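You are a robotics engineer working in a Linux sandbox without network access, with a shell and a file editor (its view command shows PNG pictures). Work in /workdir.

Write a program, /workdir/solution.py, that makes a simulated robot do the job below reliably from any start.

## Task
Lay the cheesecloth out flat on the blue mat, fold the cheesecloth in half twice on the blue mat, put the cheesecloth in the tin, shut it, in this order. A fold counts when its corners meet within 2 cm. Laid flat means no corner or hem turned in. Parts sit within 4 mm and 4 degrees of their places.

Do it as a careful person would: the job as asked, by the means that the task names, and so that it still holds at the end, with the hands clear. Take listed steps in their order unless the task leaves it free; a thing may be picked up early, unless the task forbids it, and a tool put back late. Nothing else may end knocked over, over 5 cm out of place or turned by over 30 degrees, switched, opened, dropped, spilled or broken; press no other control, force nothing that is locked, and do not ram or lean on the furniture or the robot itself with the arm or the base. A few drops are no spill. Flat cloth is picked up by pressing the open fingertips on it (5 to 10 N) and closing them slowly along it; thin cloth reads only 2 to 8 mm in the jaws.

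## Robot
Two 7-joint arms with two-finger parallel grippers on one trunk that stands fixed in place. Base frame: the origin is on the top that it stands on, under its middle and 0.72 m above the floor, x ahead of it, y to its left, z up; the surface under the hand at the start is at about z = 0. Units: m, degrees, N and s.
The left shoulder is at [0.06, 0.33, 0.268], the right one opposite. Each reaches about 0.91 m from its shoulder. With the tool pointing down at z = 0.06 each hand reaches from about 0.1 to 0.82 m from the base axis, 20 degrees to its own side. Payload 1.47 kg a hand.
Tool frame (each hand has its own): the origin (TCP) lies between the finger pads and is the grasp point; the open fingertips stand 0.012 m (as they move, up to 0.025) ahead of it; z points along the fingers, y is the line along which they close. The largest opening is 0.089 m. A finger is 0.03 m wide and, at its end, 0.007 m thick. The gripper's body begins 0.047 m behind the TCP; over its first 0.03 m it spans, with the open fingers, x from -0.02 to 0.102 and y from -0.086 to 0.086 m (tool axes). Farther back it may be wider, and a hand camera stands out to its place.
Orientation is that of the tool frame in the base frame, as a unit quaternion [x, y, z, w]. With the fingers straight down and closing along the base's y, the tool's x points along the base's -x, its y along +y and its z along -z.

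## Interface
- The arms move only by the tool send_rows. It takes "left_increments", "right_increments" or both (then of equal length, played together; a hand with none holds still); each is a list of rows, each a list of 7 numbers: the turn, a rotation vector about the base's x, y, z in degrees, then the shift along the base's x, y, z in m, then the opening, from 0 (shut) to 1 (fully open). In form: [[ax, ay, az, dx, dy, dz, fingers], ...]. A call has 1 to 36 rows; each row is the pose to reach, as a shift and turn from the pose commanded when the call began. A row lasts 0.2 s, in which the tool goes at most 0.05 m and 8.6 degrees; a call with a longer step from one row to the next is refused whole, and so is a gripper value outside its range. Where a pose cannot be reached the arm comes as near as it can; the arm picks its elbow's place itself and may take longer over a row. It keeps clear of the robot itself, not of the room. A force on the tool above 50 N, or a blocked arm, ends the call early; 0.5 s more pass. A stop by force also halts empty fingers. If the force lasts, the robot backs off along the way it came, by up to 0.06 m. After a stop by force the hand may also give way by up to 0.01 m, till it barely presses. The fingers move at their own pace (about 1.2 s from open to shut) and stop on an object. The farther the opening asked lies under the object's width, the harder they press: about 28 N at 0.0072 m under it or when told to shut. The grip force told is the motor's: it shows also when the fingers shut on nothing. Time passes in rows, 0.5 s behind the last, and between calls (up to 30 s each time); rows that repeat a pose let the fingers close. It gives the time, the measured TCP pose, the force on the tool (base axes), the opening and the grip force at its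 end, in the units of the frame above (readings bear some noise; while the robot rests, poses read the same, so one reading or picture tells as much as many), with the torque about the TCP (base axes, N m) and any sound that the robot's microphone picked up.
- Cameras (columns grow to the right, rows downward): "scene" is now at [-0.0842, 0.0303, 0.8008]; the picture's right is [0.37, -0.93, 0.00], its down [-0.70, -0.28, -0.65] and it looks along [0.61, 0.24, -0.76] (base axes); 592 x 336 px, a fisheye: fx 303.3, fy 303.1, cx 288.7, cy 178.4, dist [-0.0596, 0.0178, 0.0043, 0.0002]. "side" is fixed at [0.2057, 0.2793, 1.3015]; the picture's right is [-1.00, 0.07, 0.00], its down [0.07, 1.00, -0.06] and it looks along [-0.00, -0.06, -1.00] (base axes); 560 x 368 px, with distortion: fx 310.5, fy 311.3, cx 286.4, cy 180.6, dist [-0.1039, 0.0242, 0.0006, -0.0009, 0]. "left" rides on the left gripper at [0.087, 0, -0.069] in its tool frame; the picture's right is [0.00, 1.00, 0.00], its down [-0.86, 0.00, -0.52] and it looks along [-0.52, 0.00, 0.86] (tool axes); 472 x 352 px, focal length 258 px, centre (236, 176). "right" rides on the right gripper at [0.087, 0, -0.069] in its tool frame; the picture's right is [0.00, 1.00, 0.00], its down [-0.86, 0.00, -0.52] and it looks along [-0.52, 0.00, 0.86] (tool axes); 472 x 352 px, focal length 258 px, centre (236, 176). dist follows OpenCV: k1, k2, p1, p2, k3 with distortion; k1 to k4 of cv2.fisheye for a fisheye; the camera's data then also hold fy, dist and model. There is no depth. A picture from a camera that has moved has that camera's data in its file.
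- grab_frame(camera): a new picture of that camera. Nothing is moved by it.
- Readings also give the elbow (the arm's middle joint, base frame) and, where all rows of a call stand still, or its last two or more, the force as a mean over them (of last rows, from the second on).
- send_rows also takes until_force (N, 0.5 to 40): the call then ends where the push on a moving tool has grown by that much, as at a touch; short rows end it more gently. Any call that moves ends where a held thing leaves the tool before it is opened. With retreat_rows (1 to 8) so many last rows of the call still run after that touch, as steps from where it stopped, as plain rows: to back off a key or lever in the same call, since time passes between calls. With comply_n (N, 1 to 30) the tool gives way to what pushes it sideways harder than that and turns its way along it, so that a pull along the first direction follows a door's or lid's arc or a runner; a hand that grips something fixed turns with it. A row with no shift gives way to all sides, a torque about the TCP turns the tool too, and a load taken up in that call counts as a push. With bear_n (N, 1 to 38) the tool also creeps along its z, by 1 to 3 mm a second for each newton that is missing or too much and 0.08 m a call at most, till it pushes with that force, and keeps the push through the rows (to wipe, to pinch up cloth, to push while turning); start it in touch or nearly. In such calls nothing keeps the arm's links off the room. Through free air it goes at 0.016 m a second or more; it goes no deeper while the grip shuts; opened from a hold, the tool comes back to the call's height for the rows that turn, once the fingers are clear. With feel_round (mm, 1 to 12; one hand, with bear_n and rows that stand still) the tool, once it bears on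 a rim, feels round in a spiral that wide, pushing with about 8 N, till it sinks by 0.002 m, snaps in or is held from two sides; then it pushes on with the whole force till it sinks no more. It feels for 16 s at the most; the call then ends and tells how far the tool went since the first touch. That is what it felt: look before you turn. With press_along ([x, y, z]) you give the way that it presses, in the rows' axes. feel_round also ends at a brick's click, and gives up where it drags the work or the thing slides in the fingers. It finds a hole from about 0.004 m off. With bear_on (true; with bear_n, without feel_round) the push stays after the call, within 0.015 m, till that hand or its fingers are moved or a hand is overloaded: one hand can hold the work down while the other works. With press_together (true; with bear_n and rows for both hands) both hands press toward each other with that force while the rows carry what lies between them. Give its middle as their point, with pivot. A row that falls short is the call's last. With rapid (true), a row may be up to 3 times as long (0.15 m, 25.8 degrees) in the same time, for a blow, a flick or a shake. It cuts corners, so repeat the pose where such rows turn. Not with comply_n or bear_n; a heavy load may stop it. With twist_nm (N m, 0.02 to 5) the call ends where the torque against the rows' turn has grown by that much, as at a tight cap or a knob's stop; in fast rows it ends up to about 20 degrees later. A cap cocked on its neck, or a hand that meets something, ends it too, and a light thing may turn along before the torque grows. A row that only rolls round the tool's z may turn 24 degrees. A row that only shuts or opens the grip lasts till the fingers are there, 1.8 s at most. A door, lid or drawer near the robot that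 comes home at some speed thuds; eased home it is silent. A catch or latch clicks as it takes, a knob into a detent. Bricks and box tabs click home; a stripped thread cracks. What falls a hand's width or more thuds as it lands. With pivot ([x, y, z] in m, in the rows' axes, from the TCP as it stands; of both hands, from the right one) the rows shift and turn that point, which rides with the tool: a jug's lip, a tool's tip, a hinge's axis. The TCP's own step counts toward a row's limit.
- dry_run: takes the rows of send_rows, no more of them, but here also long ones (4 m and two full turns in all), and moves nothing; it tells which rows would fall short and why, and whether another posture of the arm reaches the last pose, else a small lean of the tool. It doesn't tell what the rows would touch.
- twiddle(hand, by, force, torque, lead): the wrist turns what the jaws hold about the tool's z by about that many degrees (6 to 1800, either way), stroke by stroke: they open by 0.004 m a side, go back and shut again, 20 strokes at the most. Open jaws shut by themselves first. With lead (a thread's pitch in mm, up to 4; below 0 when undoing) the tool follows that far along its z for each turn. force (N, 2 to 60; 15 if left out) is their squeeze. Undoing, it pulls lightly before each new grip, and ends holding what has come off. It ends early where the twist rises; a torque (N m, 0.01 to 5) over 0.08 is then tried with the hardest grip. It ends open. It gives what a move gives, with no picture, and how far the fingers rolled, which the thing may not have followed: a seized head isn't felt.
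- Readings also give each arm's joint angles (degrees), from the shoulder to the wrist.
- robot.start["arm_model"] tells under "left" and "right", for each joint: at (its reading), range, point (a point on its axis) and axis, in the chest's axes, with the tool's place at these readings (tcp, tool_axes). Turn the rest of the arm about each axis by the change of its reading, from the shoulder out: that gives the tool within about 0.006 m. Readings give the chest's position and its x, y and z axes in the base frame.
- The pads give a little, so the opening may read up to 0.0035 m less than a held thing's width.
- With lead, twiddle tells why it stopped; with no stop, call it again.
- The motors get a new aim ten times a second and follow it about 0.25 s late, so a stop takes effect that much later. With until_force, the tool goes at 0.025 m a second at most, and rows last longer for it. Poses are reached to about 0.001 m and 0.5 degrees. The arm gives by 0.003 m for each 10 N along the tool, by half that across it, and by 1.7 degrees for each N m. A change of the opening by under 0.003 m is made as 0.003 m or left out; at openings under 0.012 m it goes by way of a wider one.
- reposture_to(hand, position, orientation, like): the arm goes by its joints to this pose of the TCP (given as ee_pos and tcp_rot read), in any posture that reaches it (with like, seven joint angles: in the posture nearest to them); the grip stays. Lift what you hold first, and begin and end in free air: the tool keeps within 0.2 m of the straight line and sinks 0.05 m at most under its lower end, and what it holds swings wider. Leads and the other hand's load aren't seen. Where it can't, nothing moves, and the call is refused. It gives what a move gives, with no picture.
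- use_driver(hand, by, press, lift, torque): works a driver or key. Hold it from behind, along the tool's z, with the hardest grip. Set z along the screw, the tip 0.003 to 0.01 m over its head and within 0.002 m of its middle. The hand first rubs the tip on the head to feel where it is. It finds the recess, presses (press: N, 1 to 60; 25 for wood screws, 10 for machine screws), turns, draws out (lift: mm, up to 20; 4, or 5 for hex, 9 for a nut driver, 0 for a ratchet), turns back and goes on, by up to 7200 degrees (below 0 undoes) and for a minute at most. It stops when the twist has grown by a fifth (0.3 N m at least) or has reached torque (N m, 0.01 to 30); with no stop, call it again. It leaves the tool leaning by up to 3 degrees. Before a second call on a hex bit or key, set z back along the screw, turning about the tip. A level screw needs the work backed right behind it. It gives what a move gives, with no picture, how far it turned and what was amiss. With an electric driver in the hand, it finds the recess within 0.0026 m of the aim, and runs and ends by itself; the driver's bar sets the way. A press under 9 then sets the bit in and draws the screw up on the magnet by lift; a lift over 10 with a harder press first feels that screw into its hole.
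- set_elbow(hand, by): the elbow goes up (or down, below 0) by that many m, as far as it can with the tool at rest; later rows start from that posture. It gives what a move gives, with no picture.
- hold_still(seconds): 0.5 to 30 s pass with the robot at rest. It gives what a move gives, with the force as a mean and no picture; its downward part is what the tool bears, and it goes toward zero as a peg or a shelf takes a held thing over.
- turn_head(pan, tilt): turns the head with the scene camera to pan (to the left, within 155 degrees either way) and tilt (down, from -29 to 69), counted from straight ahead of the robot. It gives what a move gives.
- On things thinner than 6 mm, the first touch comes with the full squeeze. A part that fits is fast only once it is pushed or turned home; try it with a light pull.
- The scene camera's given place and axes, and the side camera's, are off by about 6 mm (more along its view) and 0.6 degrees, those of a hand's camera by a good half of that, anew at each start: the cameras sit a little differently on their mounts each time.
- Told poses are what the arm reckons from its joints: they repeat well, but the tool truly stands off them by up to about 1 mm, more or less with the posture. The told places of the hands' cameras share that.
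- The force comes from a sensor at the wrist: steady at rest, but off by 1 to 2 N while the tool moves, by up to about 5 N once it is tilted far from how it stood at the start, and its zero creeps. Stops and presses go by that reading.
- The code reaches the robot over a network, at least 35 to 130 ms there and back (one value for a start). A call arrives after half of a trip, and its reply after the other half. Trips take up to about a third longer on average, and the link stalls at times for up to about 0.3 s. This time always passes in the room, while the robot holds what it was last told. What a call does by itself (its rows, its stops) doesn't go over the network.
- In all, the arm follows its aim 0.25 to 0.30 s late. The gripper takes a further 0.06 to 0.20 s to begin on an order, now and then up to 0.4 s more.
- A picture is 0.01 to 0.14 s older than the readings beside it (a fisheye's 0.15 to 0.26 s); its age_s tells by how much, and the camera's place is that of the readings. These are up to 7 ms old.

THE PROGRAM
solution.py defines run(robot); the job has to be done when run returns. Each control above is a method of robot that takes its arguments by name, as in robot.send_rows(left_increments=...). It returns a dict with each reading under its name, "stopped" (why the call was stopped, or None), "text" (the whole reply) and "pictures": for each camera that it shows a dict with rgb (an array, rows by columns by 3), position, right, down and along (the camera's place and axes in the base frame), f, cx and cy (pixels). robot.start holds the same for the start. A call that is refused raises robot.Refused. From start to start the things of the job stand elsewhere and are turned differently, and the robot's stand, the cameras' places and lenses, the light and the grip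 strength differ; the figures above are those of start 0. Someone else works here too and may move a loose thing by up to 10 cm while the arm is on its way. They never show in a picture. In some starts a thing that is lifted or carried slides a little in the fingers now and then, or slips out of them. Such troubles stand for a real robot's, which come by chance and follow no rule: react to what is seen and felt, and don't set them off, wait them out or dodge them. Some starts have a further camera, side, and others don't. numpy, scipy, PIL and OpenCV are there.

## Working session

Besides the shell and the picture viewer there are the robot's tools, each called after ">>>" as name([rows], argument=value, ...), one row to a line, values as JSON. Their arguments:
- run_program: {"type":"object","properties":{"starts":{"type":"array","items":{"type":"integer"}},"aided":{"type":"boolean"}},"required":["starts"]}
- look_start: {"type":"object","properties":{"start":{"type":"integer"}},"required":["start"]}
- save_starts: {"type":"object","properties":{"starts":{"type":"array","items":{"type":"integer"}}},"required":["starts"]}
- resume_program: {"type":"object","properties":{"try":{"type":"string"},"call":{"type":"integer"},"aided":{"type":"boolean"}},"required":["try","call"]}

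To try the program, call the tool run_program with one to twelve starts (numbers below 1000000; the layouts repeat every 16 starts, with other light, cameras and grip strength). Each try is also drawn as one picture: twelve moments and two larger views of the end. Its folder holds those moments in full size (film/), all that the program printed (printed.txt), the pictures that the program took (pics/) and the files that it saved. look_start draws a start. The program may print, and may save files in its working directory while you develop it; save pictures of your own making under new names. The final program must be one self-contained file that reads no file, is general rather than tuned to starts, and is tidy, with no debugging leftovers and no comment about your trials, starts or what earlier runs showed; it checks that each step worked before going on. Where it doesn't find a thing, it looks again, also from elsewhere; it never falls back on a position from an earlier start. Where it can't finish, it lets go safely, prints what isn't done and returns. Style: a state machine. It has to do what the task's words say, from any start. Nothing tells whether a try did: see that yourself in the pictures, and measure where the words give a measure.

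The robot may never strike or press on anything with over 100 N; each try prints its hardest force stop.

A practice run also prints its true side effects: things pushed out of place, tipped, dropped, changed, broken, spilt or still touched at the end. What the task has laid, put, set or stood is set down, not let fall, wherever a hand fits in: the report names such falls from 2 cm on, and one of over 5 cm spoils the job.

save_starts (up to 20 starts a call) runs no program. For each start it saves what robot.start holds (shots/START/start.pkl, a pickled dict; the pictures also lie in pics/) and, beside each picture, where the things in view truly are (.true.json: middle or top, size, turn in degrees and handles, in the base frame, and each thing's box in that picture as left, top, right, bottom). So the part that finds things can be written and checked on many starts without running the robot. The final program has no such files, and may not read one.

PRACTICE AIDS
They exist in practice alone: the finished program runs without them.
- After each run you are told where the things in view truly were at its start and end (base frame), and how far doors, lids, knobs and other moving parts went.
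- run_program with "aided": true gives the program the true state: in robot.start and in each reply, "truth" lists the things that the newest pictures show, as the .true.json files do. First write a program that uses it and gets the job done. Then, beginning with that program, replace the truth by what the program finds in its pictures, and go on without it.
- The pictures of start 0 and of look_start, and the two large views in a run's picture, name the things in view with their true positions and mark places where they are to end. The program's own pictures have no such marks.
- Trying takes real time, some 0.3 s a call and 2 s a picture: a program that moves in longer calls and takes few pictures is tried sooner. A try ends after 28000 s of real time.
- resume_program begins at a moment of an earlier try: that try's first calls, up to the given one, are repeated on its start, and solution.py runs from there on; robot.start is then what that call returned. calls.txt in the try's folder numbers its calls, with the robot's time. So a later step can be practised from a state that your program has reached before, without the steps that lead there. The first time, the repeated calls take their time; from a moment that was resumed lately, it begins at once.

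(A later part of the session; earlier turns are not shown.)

```bash
cd /workdir && sed -n 1,420p src/d_job.py
```

```text
# ---------------------------------------------------------------- handling cloth

PINCH = 0.45            # the opening from which flat cloth is pinched up
PINCH_AT = 0.032        # the middle of a pinch at a corner, along the hem that the jaws close along ...
PINCH_IN = 0.012        # ... and in from that hem
DIAGONAL_SPAN = 0.338   # the least distance of hands that hold opposite corners taut
HEM_SPAN = 0.207        # that of hands at the two ends of a hem
STRIP_TAKE = 0.055      # how much of the strip's end the jaws take in
SIDES = {'left': 1, 'right': -1}


@dataclass
class Spot:
    """Where to pinch: the place, the way in which the jaws close, the yaw that suits best,
    the heading in which the cloth leaves the hand, and whether that is surely at a corner."""
    place: np.ndarray
    way: np.ndarray
    suits: float
    leaves: float
    cornered: bool = False

    @classmethod
    def at_corner(cls, corner, hem, along=PINCH_AT):
        """A pinch that closes along the corner's first (0) or second (1) hem."""
        way = corner.hems[hem]
        return cls(corner.tip + way * along + corner.hems[1 - hem] * PINCH_IN, way,
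                   heading(way) + (90 if hem else -90), heading(-corner.out), corner.score > 0.5)


@dataclass
class Grasp:
    """What is known of a way to take several layers at once."""
    thickest: float         # the most that the jaws read when it is right
    rise: float             # how high it is lifted for a look under it ...
    bare: float             # ... and how far in from the jaws' place the mat is then bare
    opening: float          # the opening that lets it go again


SCOOP, GATHER = Grasp(0.011, 0.068, 0.015, 0.72), Grasp(0.011, 0.055, 0.028, 0.8)


class Fingers:
    """Takes hold of cloth, carries it and lets it go."""

    def __init__(self, body, scene):
        self.body, self.scene = body, scene
        self.twist = {}         # for a hand that holds cloth: its yaw less the heading in which the cloth leaves it ...
        self.cornered = {}      # ... and whether it surely holds a corner

    def check_hold(self, hands):
        for hand in hands:
            if not self.body.holds(hand):
                raise Setback(f'the {hand} hand holds no cloth')

    @staticmethod
    def jaw_yaw(hand, place, way, suits):
        yaws = [wrist_yaw(hand, place, heading(way) + turn) for turn in (90, -90)]
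        return min((y for y in yaws if abs(y - azimuth(hand, place) + 180) < 165), key=lambda y: abs(wrap(y - suits)))

    @staticmethod
    def on_edge(pose):
        """Where the tool leans across its jaws, it is the lower edges of the fingertips that are to stand on their place."""
        across = pose.lean @ unit(pose.yaw)
        return pose.moved(0.014 * np.sign(round(across)) * np.r_[unit(pose.yaw), math.sin(math.radians(across))])

    def pinch_pose(self, hand, spot):
        yaw = self.jaw_yaw(hand, spot.place, spot.way, spot.suits)
        return self.on_edge(self.body.eased(hand, [*spot.place, MAT_TOP + 0.004], yaw, unit(yaw), spare=0.4))

    def rub(self, ways, start, end, force, tilt=lambda opening: 0):
        """Bears on the cloth with the fingertips and changes their opening slowly. For each hand, ways points to the finger
        that stays in place, if one does; tilt gives, for an opening, how many degrees the tool is to lean that way."""
        for _ in range(5):
            openings = np.linspace(start, end, max(4, round(abs(end - start) * 18)) + 1)
            openings = [start, start, *(o for o in openings if not 0 < o < 0.14), end]
            rows = {}
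            for hand, way in ways.items():
                here = self.body.pose(hand)
                rows[hand] = [Pose.tips_at(here.tips + np.r_[way * (start - o) * JAW / 2, 0], here.yaw,
                                           here.lean + way * (tilt(o) - tilt(start))) for o in openings]
            stopped = self.body.play(rows, dict.fromkeys(ways, np.array(openings)), bear_n=force)['stopped']
            start = min(1.0, max(map(self.body.gap, ways)) / JAW)
            if not (stopped and 'left the tool' in stopped and abs(start - end) > 0.14):    # a finger has only slid off a hem
                return

    def pinch(self, spots):
        """Pinches up one layer at each hand's spot; tells whether all hands hold."""
        body = self.body
        poses = {hand: self.pinch_pose(hand, spot) for hand, spot in spots.items()}
        for hand, spot in spots.items():
            self.twist[hand], self.cornered[hand] = poses[hand].yaw - spot.leaves, spot.cornered
        body.hover(poses, PINCH)
        body.move(poses, speed=0.12)
        self.rub(dict.fromkeys(poses, np.zeros(2)), PINCH, 0.0, 7)
        body.move({hand: pose.moved(0.025 * UP) for hand, pose in poses.items()})
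        return all(map(body.holds, poses))

    def last_look(self, place, out, within):
        """The cloth from close by, if its edge still lies where it was seen before."""
        cloth = self.scene.cloth('left', self.scene.camera('left'))
        if cloth is None or length(cloth.rim(place, out) - place) > within:
            raise Setback('the cloth is not where it was')
        return cloth

    def scoop(self, spots, leans):
        """Takes two layers by their edge: one fingertip pins them, the other slides along the mat and pushes the edge up to it.
        The spots lie on that edge. Gives the hands' poses."""
        body, wide = self.body, (STRIP_TAKE + 0.006) / JAW

        def tilt(opening):
            """What keeps one fingertip on the mat while the other stands on the layers."""
            return math.degrees(math.atan2(0.0022, max(opening * JAW, 0.008) + 0.005))

        def astride(hand, edge):
            spot = spots[hand]
            yaw, lean = self.jaw_yaw(hand, edge, spot.way, spot.suits), tilt(wide) * spot.way + leans.get(hand, 0)
            return self.on_edge(Pose.tips_at([*(edge + spot.way * (STRIP_TAKE - wide * JAW / 2)), MAT_TOP + 0.007], yaw, lean))

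        body.hover({hand: astride(hand, spot.place) for hand, spot in spots.items()}, wide)
        place, out = spots['left'].place, -spots['left'].way
        shift = self.last_look(place, out, 0.012).rim(place, out) - place
        poses = {hand: astride(hand, spot.place + shift) for hand, spot in spots.items()}
        body.move({hand: [pose.moved(0.03 * UP), pose] for hand, pose in poses.items()}, speed=0.1)
        self.rub({hand: spot.way for hand, spot in spots.items()}, wide, 0.0, 14, tilt)
        return {hand: body.pose(hand) for hand in spots}

    def gather(self, box, out, tip):
        """Takes all layers by their corner: the fingertips stand on the mat on either side of it and push its hems together."""
        body, corner = self.body, box.corner_toward(out)
        yaw = wrist_yaw('left', corner, heading(out) + 180)
        body.hover({'left': Pose.tips_at([*(corner - 0.025 * out), MAT_TOP + 0.008], yaw)}, 1.0)
        pose = Pose.tips_at([*(self.last_look(tip, out, 0.03).neck(out, JAW - 0.007) + 0.019 * out), MAT_TOP + 0.001], yaw)
        body.move({'left': [pose.moved(0.04 * UP), pose]}, speed=0.1)
        self.rub({'left': np.zeros(2)}, 1.0, 0.0, 10)
        return {'left': body.pose('left')}

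    def check_layers(self, taken, way, grasp, toward=(0, 0)):
        """Lifts what was taken a little. Where a layer stays behind on the mat, or the edge is rolled up in the jaws, it lays it back."""
        def lifted(inward, up):
            return {hand: pose.moved(np.r_[inward * way, up]) for hand, pose in taken.items()}

        body, under = self.body, taken['left'].tips[:2] + grasp.bare * way
        rolled = body.gap('left') > 2 * grasp.thickest
        if not rolled:
            body.move({hand: [lifted(0.005, 0.02)[hand], lifted(0.04, grasp.rise)[hand]] for hand in taken}, speed=0.1)
            rolled = body.gap('left') > grasp.thickest
            if not rolled and all(map(body.holds, taken)) and not self.scene.cloth_beyond(self.scene.camera('left'), under, -way):
                return
            body.move(lifted(0.0, 0.02), speed=0.06)
        body.move(lifted(0.0, 0.006), speed=0.06)
        self.release(taken, grasp.opening, toward)
        raise Setback('the edge has rolled up' if rolled else 'a layer was missed')

    def stand(self, hand, pose):
        """Brings the shut fingertips down to a pose."""
        self.body.hover({hand: pose}, 0.0, 0.045)
        self.body.set_grips({hand: 0.0})
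        self.body.move({hand: pose}, speed=0.07)

    def smooth(self, tip, out):
        """Flattens the packet's loose corners: one fingertip pins them behind their tip, the other strokes outward over that."""
        body, pin = self.body, tip - 0.046 * out
        self.stand('left', body.eased('left', [*pin, 0.013], wrist_yaw('left', pin, heading(out) + 90), lean=3 * out, spare=0.4))
        self.rub({'left': -out}, 0.0, 0.46, 10, lambda opening: np.interp(opening, [0.36, 0.46], [0, 7]))
        body.play({'left': [body.pose('left')] * 20}, bear_n=10)
        body.withdraw(['left'])

    def press(self, tip, out):
        """Presses the packet's loose corners down on each other for some seconds."""
        body, place = self.body, tip - 0.016 * out
        pose = body.eased('left', [*place, 0.012], wrist_yaw('left', place, heading(out) + 180), spare=0.4)
        self.stand('left', pose)
        body.play({'left': [pose] * 30}, bear_n=10)
        body.withdraw(['left'])

    def knead(self, hand, pin, out, openings):
        """Pins the cloth with one fingertip; the other rubs out from there, back, and out again, to these openings."""
        body, yaw = self.body, self.jaw_yaw(hand, pin, out, self.body.pose(hand).yaw)
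        self.stand(hand, self.on_edge(body.eased(hand, [*pin, MAT_TOP + 0.0045], yaw, unit(yaw), spare=0.3)))
        for start, end in zip([0.0, *openings], openings):
            self.rub({hand: -out}, start, end, 7)
        body.withdraw([hand])

    def yaw_for(self, hand, leaves, *places):
        """The yaw at which the cloth leaves a hand with that heading, as far as the wrist allows at all the places."""
        bearings = [azimuth(hand, place) for place in places]
        low, high = max(bearings) - 335, min(bearings) - 25
        return float(np.clip((low + high) / 2 + wrap(leaves + self.twist[hand] - (low + high) / 2), low, high))

    def abreast(self, x, y, z, span, yaws, way=None):
        """Poses for both hands, side by side."""
        return {h: self.body.eased(h, [x, y + sign * span / 2, z], yaws[h], way) for h, sign in SIDES.items()}

    def carry(self, *stages, **options):
        self.body.move({hand: [stage[hand] for stage in stages] for hand in stages[0]}, may_lean=True, **options)
        self.check_hold(stages[0])

    def stretch(self, most):
        """Draws the hands apart till the cloth between them is taut; gives their distance."""
        body = self.body
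        here = {hand: body.pose(hand) for hand in HANDS}
        way = direction(here['left'].tips - here['right'].tips)
        body.move({h: here[h].moved(sign * way * most / 2) for h, sign in SIDES.items()}, speed=0.025, may_lean=True, until_force=2.5)
        self.check_hold(HANDS)
        return length(body.pose('left').tips - body.pose('right').tips)

    def release(self, hands, opening=0.55, toward=(0, 0)):
        """Opens the jaws clear of the table. With toward, only the finger on that side moves."""
        body, rows = self.body, {}
        shares = np.array([0.25, 0.5, 0.75, 1, 1, 1])
        for hand in hands:
            here = body.pose(hand)
            shift = np.r_[toward, abs(here.rot.apply([0, 1, 0])[2])] * opening * JAW / 2
            rows[hand] = [here.moved(shift * share) for share in shares]
        body.play(rows, dict.fromkeys(hands, shares * opening))

    def let_go(self, hands):
        self.release(hands)
        self.body.withdraw(hands)


# ---------------------------------------------------------------- the job

HEAP, LAID, FOLDED_ONCE, FOLDED_TWICE, STOWED, SHUT = range(6)
STEPS = ('lay the cloth out flat', 'fold it once', 'fold it again', 'put it in the tin', 'shut the tin')


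class Job:
    """The state machine: each state does one step and returns the next state."""
    MOST_SETBACKS = 24
    LAST_RESTART = 700                      # s; later than this the cloth is not laid out anew

    def __init__(self, robot):
        self.body = Body(robot)
        self.scene = Scene(self.body)
        self.fingers = Fingers(self.body, self.scene)
        self.stage = HEAP                   # how far the job has come, unless the next look shows otherwise
        self.surveyed = False
        self.cloth_at = self.cloth = self.tin = self.lid = self.lid_place = None
        self.lid_hold = None                # while the lid is held: the fingertips' height over it and the tool's lean
        self.holder = None                  # the hand from which the cloth hangs while it is drawn out
        self.loose_end = None               # where the corners of a cloth that is still folded are known to lie
        self.handovers = self.misses = self.mends = 0

    def run(self):
        state, setbacks = self.survey, 0
        while state:
            try:
                state = state()
            except (Setback, ValueError, IndexError) as setback:       # the latter two: an outline that makes no sense
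                print(f'{state.__name__} at {self.body.now["time"]:.0f} s: {setback}')
                setbacks += 1
                late = self.stage == HEAP and self.body.now['time'] > self.LAST_RESTART
                state = self.give_up if late or setbacks >= self.MOST_SETBACKS else self.recover

    # ---- looking

    def survey(self):
        """Finds the mat and the table's edge, and calibrates both cameras on the mat."""
        body, scene = self.body, self.scene
        body.park('left')
        first = scene.find_mat()
        body.elbow_limit = scene.mat_high[0] - 0.58
        scene.calibrate('right', first)
        scene.find_table_edge(remounted(first[0], scene.mount['right']))
        body.park('right')
        scene.calibrate('left')
        self.cloth_at = np.array([scene.edge_x - 0.2, scene.mat_low[1] - 0.17])
        self.surveyed = True
        return self.assess

    def see_cloth(self, hand, point, height, yaws=None):
        cloth = self.scene.cloth(hand, self.scene.look(hand, point, height, yaws))
        if cloth is None:
            raise Setback('the cloth is not in sight')
        return cloth

    def find_cloth(self):
        """The whole cloth as seen from above, looking first where it was left."""
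        scene, seen = self.scene, None
        height = {HEAP: 0.36, LAID: 0.42, FOLDED_ONCE: 0.34, FOLDED_TWICE: 0.28}[self.stage]
        for point in (self.cloth_at, (scene.mat_low + scene.mat_high) / 2, (scene.edge_x - 0.2, -0.15)):
            for more in (0.0, 0.03):
                hand = 'left' if point[1] > (0.26 if self.stage < FOLDED_ONCE else 0.05) else 'right'
                self.body.park(OTHER[hand])
                with suppress(Setback):
                    seen = scene.cloth(hand, scene.look(hand, point, height + more, [-180, -135, -225] if self.stage == HEAP else [-180])) or seen
                if seen is None or seen.in_sight.all():
                    break
                point = seen.middle
            if seen:
                return seen
        return None

    def on_mat(self, cloth):
        return ((cloth.edge > self.scene.mat_low - 0.02) & (cloth.edge < self.scene.mat_high + 0.025)).all()

    def square_tips(self):
        """The cloth's near left, near right, far right and far left corners."""
        yaw = wrap(self.cloth.box().yaw, 90)
        return np.array([self.cloth.tip_toward(unit(yaw + turn)) for turn in (135, -135, -45, 45)])

    def assess(self):
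        """Checks the last step by the cloth's shape; a cloth that is not as it should be is laid out anew."""
        cloth = self.cloth = self.find_cloth()
        if cloth is None:
            return self.fetch_back
        self.cloth_at, box = cloth.middle, cloth.box()
        if self.on_mat(cloth):
            for verdict in (self.if_laid, self.if_strip, self.if_packet):
                state = verdict(cloth, box, cloth.area > 0.9 * box.length * box.width)
                if state:
                    return state
        if self.stage != HEAP:
            self.stage = HEAP
            raise Setback('the cloth does not lie as it should')
        return self.take_heap

    def if_laid(self, cloth, box, filled):
        """The next state for a cloth that lies flat, or nearly so."""
        place, step = cloth.bluntest()
        sharp = any(corner.score > 0.5 and length(corner.tip - place) < 0.02 for corner in cloth.corners)
        if filled and cloth.area > 0.96 * CLOTH_SIDE ** 2 and abs(wrap(box.yaw, 90)) < 20 \
                and length(step) < (0.03 if sharp else 0.017) and cloth.crease() < 0.05:
            self.stage = LAID
            return self.fold_once
        if self.stage == LAID and self.mends < 4 and cloth.area > 0.9 * CLOTH_SIDE ** 2 \
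                and length(step) < 0.033 and (length(step) < 0.015 or length(place - SHOULDER['left']) > 0.17):
            return self.mend
        return None

    def if_strip(self, cloth, box, filled):
        """The next state for a cloth whose halves cover each other."""
        if self.stage == FOLDED_ONCE and filled and -0.008 < box.length - CLOTH_SIDE < 0.014 \
                and -0.003 < box.width - CLOTH_SIDE / 2 < 0.014 and cloth.crease() < 0.05:
            return self.fold_twice
        return None

    def if_packet(self, cloth, box, filled):
        """The next state for a cloth whose quarters cover each other, or would if no hem stood up."""
        over_fold = np.ptp(cloth.edge @ unit(wrap(box.yaw, 90) + 90)) - CLOTH_SIDE / 2
        if self.stage != FOLDED_TWICE or over_fold > 0.0158 or box.length > CLOTH_SIDE / 2 + 0.023 or box.width < CLOTH_SIDE / 2 - 0.005:
            return None
        if filled and cloth.crease() < 0.08 and cloth.crease(box.middle[0]) < 0.03:
            return self.stow
        return self.flatten if self.mends < 4 else None

    # ---- laying out

    @staticmethod
    def corner_spot(hand, corner):
        """The right hand takes a corner at its tip. The left one takes it some way along a hem,
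        so that the cloth will fold a little off its diagonal."""
        if hand == 'right':
            return Spot.at_corner(corner, 1)
        return replace(Spot.at_corner(corner, 1, float(np.clip(corner.runs[1] - 0.03, PINCH_AT, 0.06))), suits=-160)

    def take_heap(self):
        """Takes hold of the heap, by a corner if one shows. After a miss it tries the next best spot."""
        cloth = self.cloth
        corners = sorted(cloth.corners, key=lambda c: -c.score * min(sum(c.runs), 0.2) * length(c.tip - cloth.middle))
        corners = [corner for corner in corners if corner.score > 0.05]
        if self.loose_end is not None:
            corners.insert(0, cloth.corner_toward(direction(self.loose_end - cloth.middle)))
        spots = [{hand: self.corner_spot(hand, corner) for hand in HANDS} for corner in corners]
        spots += [dict.fromkeys(HANDS, Spot((cloth.middle + 3 * cloth.tip_toward(unit(way))) / 4, unit(way), -180, way + 180))
                  for way in (0, -90, 90, 180)]
        options = [[(hand, spot[hand]) for hand in ('right', 'left') if self.within_reach(hand, spot[hand])] for spot in spots]
        options = [hands[0] for hands in options if hands]
        if not options:
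            return self.fetch_back
        hand, spot = options[self.misses % len(options)]
        self.misses += 1
        self.body.park(OTHER[hand])
        if not self.fingers.pinch({hand: spot}):
            raise Setback('the heap was missed')
        self.holder, self.loose_end, self.handovers, self.misses = hand, None, 0, 0
        return self.draw_out

    def within_reach(self, hand, spot):
        place = spot.place
        if not (0.15 < place[0] < self.scene.edge_x - 0.012 and place[1] < self.scene.mat_high[1] - 0.02
                and 0.22 < length(place - SHOULDER[hand]) < 0.74 and length(place - SHOULDER[OTHER[hand]]) > 0.2):
            return False
        try:
            return self.body.easy(hand, self.fingers.pinch_pose(hand, spot).moved(0.05 * UP), 0.2)
        except Setback:
            return False

    def draw_out(self):
        """Lets the cloth hang from one hand and draws it out on the table; its farthest corner trails behind."""
        body, fingers, hand = self.body, self.fingers, self.holder
        x, side = float(np.clip(self.scene.edge_x - 0.15, 0.32, 0.38)), SIDES[hand]
        end = self.scene.mat_low[1] + (0.32 if hand == 'left' else -0.28)
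        start = end - 0.48 * side
        here, yaw = body.pose(hand), fingers.yaw_for(hand, -90 * side, (x, start), (x, end))
        top = body.eased(hand, [x, start, 0.36], yaw)
        between = here.tips * 0.6 + top.tips * 0.4
        rising = body.eased(hand, [*between[:2], min(between[2] + 0.08, 0.35)], (here.yaw + yaw) / 2)
        fingers.carry({hand: rising}, {hand: top}, wait=2)
        fingers.carry(*({hand: body.eased(hand, [x, y, z], yaw)} for y, z in ((start + 0.33 * side, 0.05), (end, 0.025))), speed=0.18)
        return self.take_trailing_corner

    def take_second(self, hand, point, yaws, choose):
        """Looks, and pinches the spot that choose picks. Where the fingers come up empty, as at the mat's rim,
        the other hand draws the cloth a little farther."""
        for _ in range(3):
            spot = choose(self.see_cloth(hand, point, 0.3, yaws))
            self.fingers.check_hold([OTHER[hand]])
            if length(spot.place - self.body.pose(OTHER[hand]).tips[:2]) < 0.17:
                self.cloth_at, self.loose_end = spot.place, spot.place
                raise Setback('the cloth has not opened out')
            if self.fingers.pinch({hand: spot}):
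                return
            self.body.withdraw([hand])
            holding = self.body.pose(OTHER[hand])
            self.fingers.carry({OTHER[hand]: holding.moved([0, 0.045 * SIDES[OTHER[hand]], 0])})
        raise Setback('the corner was missed')
```

View /workdir/runs/056_start1008/film.png

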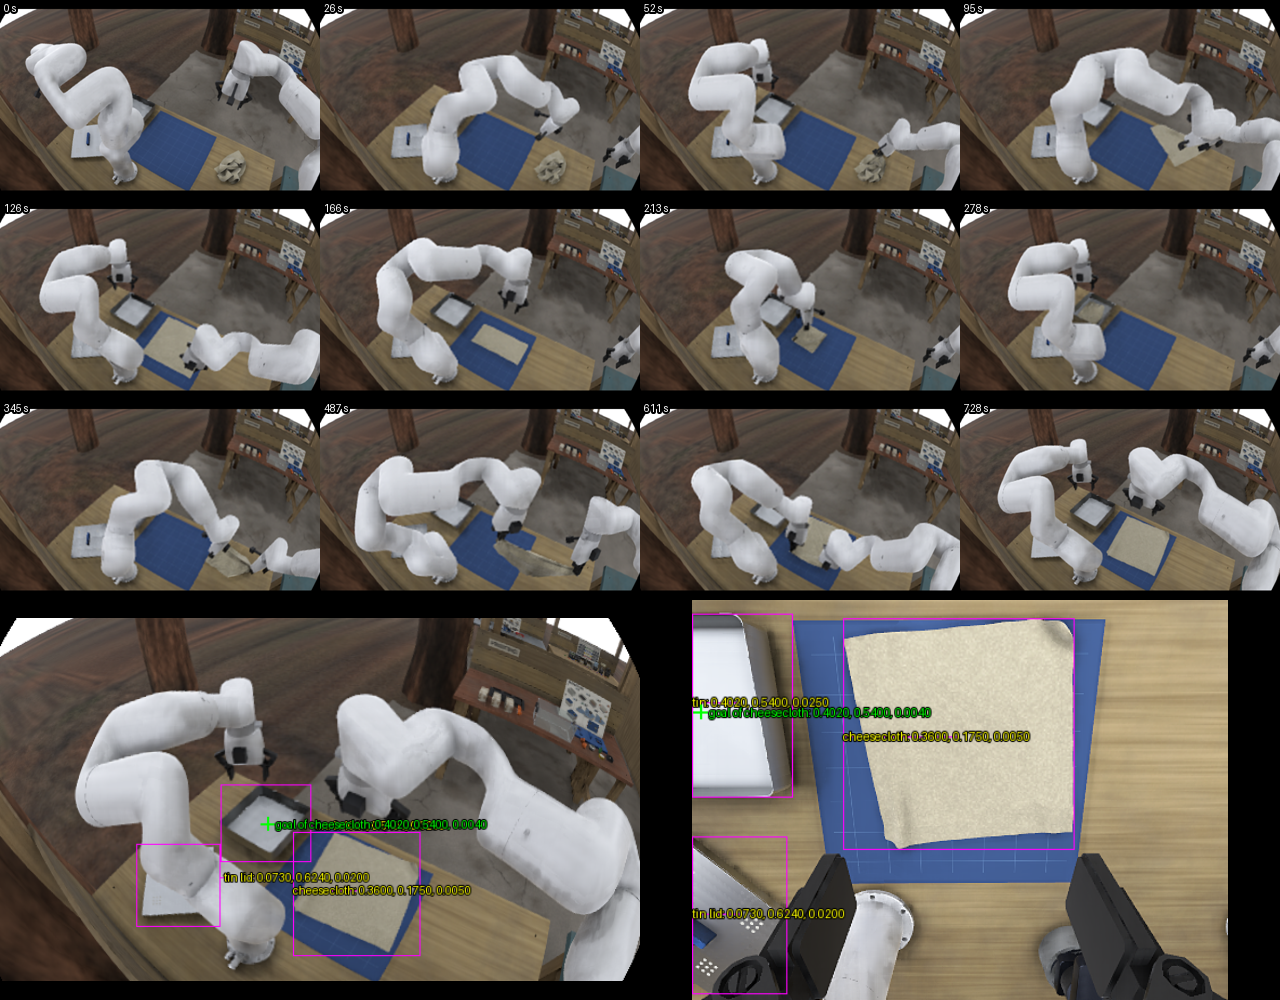

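```bash
cd /workdir && sed -n 420,800p src/d_job.py
```

```text
        raise Setback('the corner was missed')

    def take_trailing_corner(self):
        """Takes that corner too. Unless the hands then hold the ends of a diagonal, the one with the poorer hold lets go."""
        body, fingers, first = self.body, self.fingers, self.holder
        second, held = OTHER[first], body.pose(first).tips[:2]

        def trailing(cloth):
            farthest = cloth.edge[np.argmax(np.linalg.norm(cloth.edge - held, axis=1))]
            return self.corner_spot(second, cloth.corner_toward(direction(farthest - held)))

        self.take_second(second, held - [0, 0.3 * SIDES[first]], [-180, -180 + 45 * SIDES[second]], trailing)
        span = float(np.clip(length(body.pose(second).tips[:2] - held), 0.2, 0.3))
        fingers.carry(fingers.abreast(0.38, self.aside(), 0.26, span, self.facing_yaws()))
        span = fingers.stretch(0.42 - span)
        right_suits = abs(wrap(fingers.twist['right'] - 135)) < 30
        if right_suits and span > DIAGONAL_SPAN:
            return self.halve
        self.handovers += 1
        if self.handovers > 6:
            raise Setback('no two opposite corners were found')
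        keep_right = right_suits and fingers.cornered['right'] and span > CLOTH_SIDE - 0.01 and self.handovers % 3
        self.holder = 'right' if keep_right else second
        fingers.let_go([OTHER[self.holder]])
        body.park(OTHER[self.holder])
        return self.draw_out

    def aside(self):
        """The y at which the triangle is laid, its side corner clear of the mat's rim."""
        return min(0.0, self.scene.mat_low[1] - 0.03)

    def facing_yaws(self):
        return {h: self.fingers.yaw_for(h, -90 * side, *((x, self.aside() + 0.18 * side) for x in (0.18, self.scene.edge_x)))
                for h, side in SIDES.items()}

    def halve(self):
        """Lays the cloth down as a triangle, one side corner standing out toward the robot."""
        body, fingers, edge_x = self.body, self.fingers, self.scene.edge_x
        start, end, y, yaws = max(0.175, edge_x - 0.31), edge_x - 0.025, self.aside(), self.facing_yaws()
        span = length(body.pose('left').tips - body.pose('right').tips) - 0.015
        fingers.carry(fingers.abreast(start, y, 0.26, span, yaws), wait=2)
        fingers.carry(fingers.abreast(start + 0.16, y, 0.07, span, yaws), fingers.abreast(end, y, 0.012, span, yaws), speed=0.15)
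        fingers.let_go(['left'])
        return self.take_side_corner

    def take_side_corner(self):
        held = self.body.pose('right').tips[:2]
        self.take_second('left', held + [-0.15, 0.17], [-180, -135, -225], lambda cloth: Spot.at_corner(cloth.corner_toward(unit(180)), 0))
        return self.lay

    def lay(self):
        """With two neighbouring corners held: lets the cloth hang, then draws it over the table's edge onto the mat."""
        body, fingers, scene, ahead = self.body, self.fingers, self.scene, unit(0)
        foot, drop, beyond = SHOULDER['left'], CLOTH_SIDE - 0.02, scene.edge_x + 0.04
        end, y = max(scene.mat_high[0] - 0.022 - drop, foot[0] + 0.08), scene.mat_low[1] + 0.175
        beside_foot = math.sqrt(max(0, 0.104 ** 2 - (end - foot[0]) ** 2))
        if abs(y + HEM_SPAN / 2 - foot[1]) < beside_foot:
            y = foot[1] + beside_foot - HEM_SPAN / 2
        yaws = {h: fingers.yaw_for(h, -45 * sign, (0.25, y + 0.11 * sign), (beyond, y + 0.11 * sign)) for h, sign in SIDES.items()}
        here = {hand: body.pose(hand) for hand in HANDS}
        span = min(length(here['left'].tips - here['right'].tips), CLOTH_SIDE - 0.11)
        hang = fingers.abreast(scene.edge_x - 0.08, y - 0.05, 0.29, span, yaws, ahead)
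        fingers.carry({h: body.eased(h, (2 * here[h].tips + hang[h].tips) / 3 + 0.06 * UP, (2 * here[h].yaw + yaws[h]) / 3)
                       for h in HANDS}, hang)
        span = fingers.stretch(0.10) - 0.006
        if abs(span - HEM_SPAN) > 0.03:
            raise Setback('the hands do not hold the ends of one hem')

        def at(x, z):
            return fingers.abreast(x, y, z, span, yaws, ahead)

        fingers.carry(at(beyond, drop + 0.035), at(beyond, drop - 0.035), wait=2)
        fingers.carry(at(scene.edge_x - 0.07, 0.11), at(end + 0.08, 0.045), at(end + 0.02, 0.028), speed=0.12)
        fingers.carry({h: pose.moved(0.014 * math.sin(math.radians(length(pose.lean))) * UP)
                       for h, pose in at(end, MAT_TOP + 0.006).items()}, speed=0.05)
        self.stage, self.cloth_at, self.mends = LAID, np.array([end + drop / 2, y]), 0
        fingers.rub({h: unit(-90 * sign) for h, sign in SIDES.items()}, 0.0, PINCH, 3 + length(body.pose('left').lean) / 20)
        body.withdraw(HANDS)
        return self.assess

    def mend(self):
        """Kneads the place where the laid cloth falls short of a square; that rolls out a corner or a hem that is turned in."""
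        cloth, box, (place, lack) = self.cloth, self.cloth.box(), self.cloth.bluntest()
        axes, self.mends = (unit(box.yaw), unit(box.yaw + 90)), self.mends + 1
        out = direction(sum(axis * np.sign(axis @ lack) for axis in axes if abs(axis @ lack) > 0.45 * length(lack)))
        if length(lack) < 0.015:
            out = axes[1] * np.sign(axes[1] @ unit(-45)) * (1 if self.mends < 4 else -1)
            place = cloth.rim(box.middle, out)
        edge = cloth.rim(place + unit(heading(out) + 90) * np.clip(0.15 * cross(out, cloth.middle - place), -0.016, 0.016), out)
        hand = 'right' if place[1] < box.middle[1] else 'left'
        self.body.park(OTHER[hand])
        self.fingers.knead(hand, edge - 0.075 * out, out, [0.75, 0.15, 0.95])
        return self.assess

    # ---- folding

    def fold_once(self):
        """Lifts the cloth by its middle line, so that both halves hang together, and lays them down one on the other."""
        fingers, scene, ahead = self.fingers, self.scene, unit(0)
        tips = self.square_tips()
        middles = {h: tips[far] + direction(tips[near] - tips[far]) * 0.147 for h, near, far in (('left', 0, 3), ('right', 1, 2))}
        across = direction(middles['left'] - middles['right'])
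        along = unit(heading(across) - 90)
        self.body.park('right')
        if not fingers.pinch({h: Spot(self.cloth.rim(middles[h], sign * across) - sign * across * PINCH_IN, along, -90, heading(along))
                              for h, sign in SIDES.items()}):
            raise Setback('a hem was missed')
        self.stage, y = FOLDED_ONCE, scene.mat_low[1] + 0.175
        x, middle_x = min(scene.mat_high[0] + 0.045, 0.5), max(tips[:, 0].mean(), 0.3)
        yaws = {h: fingers.yaw_for(h, 0, (middle_x, y + 0.14 * sign), (x, y + 0.14 * sign)) for h, sign in SIDES.items()}
        fingers.carry(fingers.abreast(middle_x, y, 0.16, CLOTH_SIDE - 0.05, yaws, ahead), speed=0.12)
        span = fingers.stretch(0.06) - 0.008
        fingers.carry(fingers.abreast(x, y, 0.155, span, yaws, ahead), wait=2)
        fingers.carry(*(fingers.abreast(x - back, y, z, span, yaws, ahead) for back, z in ((0.06, 0.105), (0.16, 0.04), (0.2, 0.015))),
                      speed=0.1)
        fingers.let_go(HANDS)
        self.cloth_at = np.array([x - 0.145, y])
        return self.assess

    def fold_twice(self):
        """Turns the strip's right end over onto its left end, the left hand at its far corner and the right hand at its near one.
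        The hands lean apart, which keeps the arms clear of each other."""
        body, fingers, scene, box = self.body, self.fingers, self.scene, self.cloth.box()
        along = unit(90 + wrap(box.yaw - 90, 180))
        ahead = unit(heading(along) - 90)
        right_end, left_end = self.cloth.rim(box.middle, -along), self.cloth.rim(box.middle, along)
        far, near = self.cloth.by_corner(right_end, -along, ahead, 0.017), self.cloth.by_corner(right_end, -along, -ahead, 0.012)
        target = self.cloth.by_corner(left_end, along, ahead, 0.019)
        curled = np.clip(CLOTH_SIDE - (target - far) @ along, 0, 0.016)
        flap = (STRIP_TAKE - 0.005 + curled) * along
        body.go('left', body.eased('left', [*(far + 0.2 * along), 0.1], -180))
        down = fingers.scoop({'left': Spot(far, along, -180, 90), 'right': Spot(near, along, 0, 90)}, {'right': 14 * ahead})
        fingers.check_layers(down, along, SCOOP, -along)
        start, beside = down['left'].tips[:2], (down['right'].tips - down['left'].tips)[:2] @ ahead * ahead

        def at(place, z, left_pitch, right_pitch, opening=0.0, left_rise=0.0):
            """Both hands, with the left one's right fingertip at the place."""
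            poses = {'left': Pose.tips_at([*place, z + left_rise], down['left'].yaw, left_pitch * along - 4 * ahead),
                     'right': Pose.tips_at([*(place + beside), z + 0.005 + 0.011 * opening], down['right'].yaw, right_pitch * along + 13 * ahead)}
            return {h: pose.moved(pose.rot.apply([0, -SIDES[h] * opening * JAW / 2, 0])) for h, pose in poses.items()}

        self.stage, self.cloth_at, self.loose_end, self.mends = FOLDED_TWICE, target - 0.075 * along - 0.06 * ahead, target, 0
        landing = target - flap
        fingers.carry(at((start + landing) / 2, 0.095, -10, 8), at(landing - 0.05 * along, 0.078, -12, 12), speed=0.1)
        cloth = scene.cloth('left', scene.camera('left'))
        with suppress(Setback):
            seen = cloth.by_corner(target, along, ahead, 0.019) if cloth else target
            target = seen if length(seen - target) < 0.02 else target
        landing, openings = target - flap, np.array([0.12, 0.24, 0.36, 0.45, 0.45])
        fingers.carry(at(landing - 0.01 * along, 0.04, -8, 14), at(landing, 0.014, 0, 15), speed=0.08, wait=1)
        body.play({h: [at(landing, 0.014, 9 * o, 15 + 11 * o, o)[h] for o in openings] for h in HANDS}, dict.fromkeys(HANDS, openings))
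        sweep = [at(landing + (flap + 0.012 * along) * share, 0.012, 4, 22, 0.45, rise)      # unrolls the end that the jaws held
                 for share, rise in ((0.12, 0.002), (0.38, 0.006), (0.5, 0.006), (0.75, 0.0), (1.0, 0.0))]
        body.play(body.route({hand: [stage[hand] for stage in sweep] for hand in HANDS}, 0.04, 38))
        body.play(body.route(at(target + 0.006 * along, 0.06, 0, 22, 0.45), 0.2, 38))
        body.move({'right': body.pose('right').moved([0, -0.25, 0.04])}, may_lean=True)
        return self.flatten

    def flatten(self):
        """Strokes out the pleat that the grip has left at the loose corners. Called again, it strokes down the hem beside them."""
        self.body.park('right')
        cloth = self.see_cloth('left', self.cloth_at, 0.28, [-180])
        box, self.mends = cloth.box(), self.mends + 1
        ahead = unit(wrap(box.yaw, 90))
        out = unit(heading(ahead) + (45 if self.mends == 1 else 90))
        if box.length < 0.2:
            tip = cloth.tip_toward(out) if self.mends == 1 else cloth.rim(box.middle + 0.035 * (3.5 - self.mends) * ahead, out) - 0.005 * out
            self.fingers.smooth(tip, out)
        return self.assess

    # ---- the tin

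    def stow(self):
        """Takes the packet by its four loose corners, so that none can shift, and lays it down along the tin's diagonal."""
        body, fingers, scene, box = self.body, self.fingers, self.scene, self.cloth.box()
        self.tin = scene.find_tin(self.tin)
        out = unit(wrap(box.yaw, 90) + 45)
        down = fingers.gather(box, out, self.cloth.rim(box.corner_toward(out), out))
        fingers.check_layers(down, -out, GATHER)
        here, self.loose_end = down['left'], None
        fingers.carry({'left': body.eased('left', [*(here.tips[:2] - out * 0.1), 0.245], here.yaw)}, speed=0.1)

        def over_tin(offset, z, lean=-10):
            way, yaw = unit(self.tin.yaw + 45), here.yaw + wrap(self.tin.yaw + 45 - heading(out))
            return {'left': body.eased('left', [*(self.tin.middle + way * offset), z], yaw, lean=lean * way, spare=0.4)}

        for offset in (-0.04, -0.08, 0.0, -0.04):
            fingers.carry(over_tin(offset, 0.265, 15), speed=0.12, wait=1)
            last, self.tin = self.tin, scene.follow_tin(scene.camera('left'), self.tin) or self.tin
            if self.tin is not last and length(self.tin.middle - last.middle) < 0.01:
                break
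        else:
            raise Setback('the tin is not in sight')
        fingers.carry(over_tin(-0.095, 0.257), speed=0.12, wait=3)
        fingers.carry(*(over_tin(*step) for step in ((-0.095, 0.202), (-0.06, 0.152), (0.018, 0.075), (0.06, 0.04), (0.074, 0.014))), speed=0.08)
        fingers.release(['left'], GATHER.opening)
        self.stage = STOWED
        body.withdraw(['left'])
        return self.settle

    def see_stowed(self, fill):
        """The packet in the tin, if it fills that share of its box."""
        scene = self.scene
        self.tin = scene.find_tin(self.tin)
        cloth = scene.cloth_in_tin(scene.camera('left'), self.tin)
        box = cloth and cloth.box()
        if not cloth or cloth.area < fill * box.length * box.width or box.width < CLOTH_SIDE / 2 - 0.025 or cloth.crease() > 0.05:
            self.stage = HEAP
            raise Setback('the packet does not lie folded in the tin')
        return cloth

    def settle(self):
        """Presses down the pleat that the grip has left in the packet's corner."""
        cloth, diagonal = self.see_stowed(0.8), unit(self.tin.yaw + 45)
        self.fingers.press(cloth.tip_toward(diagonal), diagonal)
        return self.check_stowed

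    def check_stowed(self):
        self.see_stowed(0.885)
        return self.take_lid

    def fetch_back(self):
        """Brings a cloth that lies badly in or on the tin back to the table."""
        body, fingers, scene = self.body, self.fingers, self.scene
        self.stage = HEAP
        body.park('right')
        tin = self.tin = scene.find_tin(self.tin)
        cloth = scene.cloth_in_tin(scene.camera('left'), tin)
        if cloth is None:
            raise Setback('the cloth is not in sight')
        place = tin.middle + np.clip(cloth.middle - tin.middle, -0.04, 0.04)
        if not fingers.pinch({'left': Spot(place, unit(tin.yaw + 90), -180, 0)}):
            raise Setback('the cloth was missed')
        self.cloth_at = np.array([scene.edge_x - 0.17, scene.mat_low[1] + 0.05])
        fingers.carry(*({'left': body.eased('left', p, -180)} for p in ([*place, 0.33], [*self.cloth_at, 0.33], [*self.cloth_at, 0.03])))
        fingers.let_go(['left'])
        return self.assess

    def take_lid(self):
        """Feels down to the lid astride its handle and grips that."""
        body, scene = self.body, self.scene
        lid = self.lid = scene.find_lid(self.lid)
        yaw = -155 + wrap(lid.yaw + 155, 180)
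        pose = body.eased('left', [*lid.middle, lid.top], yaw, unit(yaw), spare=0.1)
        body.hover({'left': pose}, 0.45, 0.06)
        bars = scene.bars(scene.shelf_view(scene.camera('left'), lid.top + 0.02))
        if not any(abs(cross(bar.middle - lid.middle, unit(lid.yaw))) < 0.006 and length(bar.middle - lid.middle) < 0.02 for bar in bars):
            raise Setback('the lid is not where it was')
        body.move({'left': pose.moved(0.012 * UP)}, speed=0.1)
        if not body.move({'left': pose.moved(-0.016 * UP)}, speed=0.02, until_force=4):
            raise Setback('the lid was not felt')
        body.move({'left': body.pose('left').moved(0.005 * UP)})
        body.set_grips({'left': 0.0})
        if not 0.006 < body.gap('left') < 0.02:
            body.set_grips({'left': 0.45})
            raise Setback('the handle was missed')
        self.lid_hold = body.pose('left').tips[2] - (lid.top if self.covers(lid) else LID_TOP), pose.lean @ unit(yaw)
        if self.covers(lid):
            raise Setback('the lid has to be put on anew')
        self.lid_place = replace(lid, yaw=yaw)
        return self.shut

    def covers(self, lid):
        return self.lid_place is not None and length(lid.middle - self.tin.middle) < TIN_SIDE - 0.02

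    def lid_pose(self, middle, yaw, top):
        """The pose that has the held lid level at that place."""
        above, lean = self.lid_hold
        return Pose.tips_at([*middle, top + above], yaw, unit(yaw) * lean)

    def carry_lid(self, middle, yaw, top):
        """Takes the lid over the tin's rim to a place and lowers it till it touches; tells whether it got as low as it should."""
        body, here, high = self.body, self.body.pose('left'), LID_SHUT + 0.035
        between = (here.tips[:2] + middle) / 2 + [0, 0.12 * length(here.tips[:2] - middle)]
        body.move({'left': [self.lid_pose(here.tips[:2], here.yaw, high), self.lid_pose(between, (here.yaw + yaw) / 2, high),
                            self.lid_pose(middle, yaw, high), self.lid_pose(middle, yaw, top + 0.024)]}, speed=0.12)
        if body.gap('left') < 0.006:
            raise Setback('the lid has slipped out')
        body.move({'left': self.lid_pose(middle, yaw, top - 0.008)}, speed=0.02, until_force=6)
        return body.pose('left').tips[2] - self.lid_hold[0] < top + 0.005

    def let_lid_go(self):
        self.body.set_grips({'left': 0.45})
        self.lid_hold = None
        self.body.withdraw(['left'])

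    def shut(self):
        body, tin = self.body, self.tin
        yaw = (-90 if body.pose('left').yaw > -200 else -270) + tin.yaw
        if not self.carry_lid(tin.middle, yaw, LID_SHUT):
            raise Setback('the lid does not go down over the rim')
        self.lid = replace(self.lid, middle=tin.middle)
        self.let_lid_go()
        return self.check_shut

    def check_shut(self):
        lid = self.lid = self.scene.find_lid(self.lid)
        if not self.covers(lid):
            return self.check_stowed
        if length(lid.middle - self.tin.middle) > 0.005 or abs(wrap(lid.yaw - self.tin.yaw, 90)) > 3 or lid.top > LID_SHUT + 0.007:
            return self.take_lid
        self.stage = SHUT
        print('The cloth lies folded in the shut tin.')
        return None

    # ---- setbacks

    def free_hands(self):
        """Sets down what the hands hold and lifts them clear."""
        body, fingers = self.body, self.fingers
        holding = [hand for hand in HANDS if body.holds(hand)]
        for hand in HANDS:
            if hand not in holding and (body.pose(hand).tips[2] < 0.12 or body.close_together()):
                body.withdraw([hand])
        if self.lid_hold:
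            if holding:
                self.carry_lid(self.lid_place.middle, self.lid_place.yaw, LID_TOP)
                self.lid = self.lid_place
            self.let_lid_go()
        elif holding:
            for hand in set(HANDS) - set(holding):
                if body.pose(hand).tips[2] > 0.05:
                    body.park(hand)
            here = {hand: body.pose(hand) for hand in holding}
            middle = np.mean([pose.tips for pose in here.values()], axis=0)
            low = middle[2] < 0.04 and middle[0] < self.scene.edge_x and middle[1] < self.scene.mat_high[1]
            place = middle[:2] if low else np.array([self.scene.edge_x - 0.16, np.clip(middle[1], -0.1, self.scene.mat_low[1] + 0.15)])
            heights = [0.015] if low else [max(middle[2], 0.2), 0.03]
            body.move({h: [body.eased(h, [*(p.tips[:2] - middle[:2] + place), z], p.yaw, lean=p.lean * body.close_together())
                           for z in heights] for h, p in here.items()},
                      may_lean=True)
            self.cloth_at = place
            fingers.let_go(holding)

    def free_hands_plainly(self):
        """The last resort, which no limit of the arms' postures bars: over the table, down to a touch, open, and up."""
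        body = self.body
        for hand in HANDS:
            if body.holds(hand):
                here = body.pose(hand)
                over = here.moved([min(0, self.scene.edge_x - 0.1 - here.tips[0]), 0, 0])
                body.play(body.route({hand: [over, over.moved((0.015 - here.tips[2]) * UP)]}, 0.1, 38), until_force=6)
                body.set_grips({hand: 0.45})
        self.lid_hold = None
        body.play(body.route({h: body.pose(h).moved(max(0, 0.15 - body.pose(h).tips[2]) * UP) for h in HANDS}, 0.15, 38))

    def clear(self):
        try:
            self.free_hands()
        except Setback as setback:
            print(f'free_hands: {setback}')
            self.free_hands_plainly()

    def recover(self):
        self.clear()
        if not self.surveyed:
            return self.survey
        return self.assess if self.stage < STOWED else self.check_shut

    def give_up(self):
        print('Not done: ' + ', '.join(STEPS[self.stage:]))
        with suppress(Setback):
            self.clear()
        return None


def run(robot):
    Job(robot).run()
```

```bash
cd /workdir && for s in 1008 1009 1013 1019 1011; do echo == $s; ls runs/056_start$s/pics/*.png | sed 's/.*\///; s/.png//' | head -62 | tr '\n' ' '; echo; done; head -5 runs/056_start1008/calls.txt; cat dev/pv.py
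```

```text
== 1008
000_left 000_right 000_scene 000_side 004_right 006_right 009_right 011_right 015_left 018_left 020_left 023_left 027_right 040_left 056_left 074_right 096_left 101_left 105_left 108_left 118_left 127_left 129_left 131_left 136_left 139_left 146_left 147_left 155_left 156_left 159_right 161_right 163_right 167_left 168_left 181_right 192_left 207_right 220_left 236_right 238_right 249_right 262_left 278_right 280_right 282_right 291_left 304_left 319_right 321_right 323_right 332_left 344_left 359_right 369_right 
== 1009
000_left 000_right 000_scene 000_side 004_right 006_right 009_right 011_right 015_left 018_left 020_left 023_left 027_right 039_left 055_left 076_left 078_left 099_left 103_left 108_left 110_left 121_left 131_left 133_left 142_left 144_left 153_right 170_left 184_right 200_left 215_right 231_left 246_right 261_right 271_left 285_right 298_left 315_left 317_left 319_left 321_left 332_left 345_left 362_left 364_left 366_left 368_left 377_right 391_left 408_left 410_left 
== 1013
000_left 000_right 000_scene 000_side 004_right 006_right 009_right 011_right 015_left 018_left 020_left 023_left 027_right 029_right 041_left 060_left 076_left 094_right 115_left 119_left 124_left 126_left 136_left 145_left 148_left 157_right 166_right 180_left 198_right 217_left 221_left 225_left 227_left 237_left 246_left 248_left 251_left 255_left 259_left 266_left 268_left 270_left 273_left 275_left 277_left 279_left 281_left 283_left 285_left 287_left 289_left 291_left 293_left 296_left 298_left 300_left 302_left 304_left 306_left 308_left 310_left 312_left 
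== 1019
000_left 000_right 000_scene 000_side 004_right 006_right 009_right 011_right 015_left 018_left 020_left 023_left 026_right 038_left 048_left 067_right 076_right 092_left 108_right 111_right 113_right 125_left 141_right 151_right 165_left 181_right 191_right 211_left 215_left 219_left 221_left 231_left 241_left 243_left 245_left 250_left 253_left 259_left 260_left 268_left 269_left 271_left 274_left 285_left 
== 1011
000_left 000_right 000_scene 000_side 004_right 006_right 009_right 011_right 015_left 018_left 020_left 023_left 026_right 038_left 055_left 076_right 098_left 102_left 107_left 109_left 120_left 129_left 131_left 134_left 139_left 142_left 150_left 151_left 159_left 160_left 162_left 165_left 167_left 179_left 
1 2.7 s reposture_to
2 6.6 s reposture_to
3 6.8 s grab_frame
4 9.3 s send_rows
5 9.4 s grab_frame
import sys,glob,pickle,cv2,numpy as np
from PIL import Image
ims=[]
for a in sys.argv[3:]:
    r,s,ns=a.split(':')
    for n in ns.split(','):
        f=glob.glob(f'/workdir/runs/{r}_start{s}/p{int(n):03d}_*.pkl')[0]
        im=pickle.load(open(f,'rb'))[0]['rgb'].copy(); sc=float(sys.argv[2])
        im=cv2.resize(im,None,fx=sc,fy=sc,interpolation=cv2.INTER_AREA if sc<1 else cv2.INTER_CUBIC)
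        cv2.putText(im,f'{s} {f.split("/")[-1][1:-4]}',(2,14),0,0.5,(255,0,0),1); ims.append(im)
n=int(sys.argv[1]); ims+=[np.zeros_like(ims[0])]*(-len(ims)%n)
Image.fromarray(np.vstack([np.hstack(ims[i:i+n]) for i in range(0,len(ims),n)])).save('/workdir/pics/m.png')
```

```bash
cd /workdir && cat > dev/pu.py <<'E'
import sys,glob,cv2,numpy as np
from PIL import Image
ims=[]
for a in sys.argv[4:]:
    r,s,ns=a.split(':')
    for n in ns.split(','):
        f=glob.glob(f'/workdir/runs/{r}_start{s}/pics/{int(n):03d}_*.png')[0]
        im=np.array(Image.open(f).convert('RGB')); sc=float(sys.argv[3])
        im=cv2.resize(im,None,fx=sc,fy=sc,interpolation=cv2.INTER_AREA if sc<1 else cv2.INTER_CUBIC)
        cv2.putText(im,f'{s} {f.split("/")[-1][:-4]}',(2,14),0,0.5,(255,0,0),1); ims.append(im)
n=int(sys.argv[2]); ims+=[np.zeros_like(ims[0])]*(-len(ims)%n)
Image.fromarray(np.vstack([np.hstack(ims[i:i+n]) for i in range(0,len(ims),n)])).save(f'/workdir/pics/{sys.argv[1]}.png')
E
python3 dev/pu.py m1 5 0.7 056:1008:127,129,131,136,139,146,147,155,156,159,161,163,167,168,181,192,207,220,236,238,249,262,278,280,282,291,304,319,321,323,332,344,359,369
python3 dev/pu.py m2 5 0.7 056:1009:76,78,99,103,108,110,121,131,133,142,144,153,170,184,200,215,231,246,261,271,285,298,315,317,319,321,332,345,362,364,366,368,377,391,408
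python3 dev/pu.py m3 5 0.7 056:1013:94,115,119,124,126,136,145,148,157,166,180,198,217,221,225,227,237,246,248,251,255,259,266,268,270,273,275,277,279,281; ls runs/056_start1008/pics/*.png | tail -5;  ls runs/056_start1009/pics/*.png | tail -5
```

```text
runs/056_start1008/pics/323_right.png
runs/056_start1008/pics/332_left.png
runs/056_start1008/pics/344_left.png
runs/056_start1008/pics/359_right.png
runs/056_start1008/pics/369_right.png
runs/056_start1009/pics/368_left.png
runs/056_start1009/pics/377_right.png
runs/056_start1009/pics/391_left.png
runs/056_start1009/pics/408_left.png
runs/056_start1009/pics/410_left.png
```

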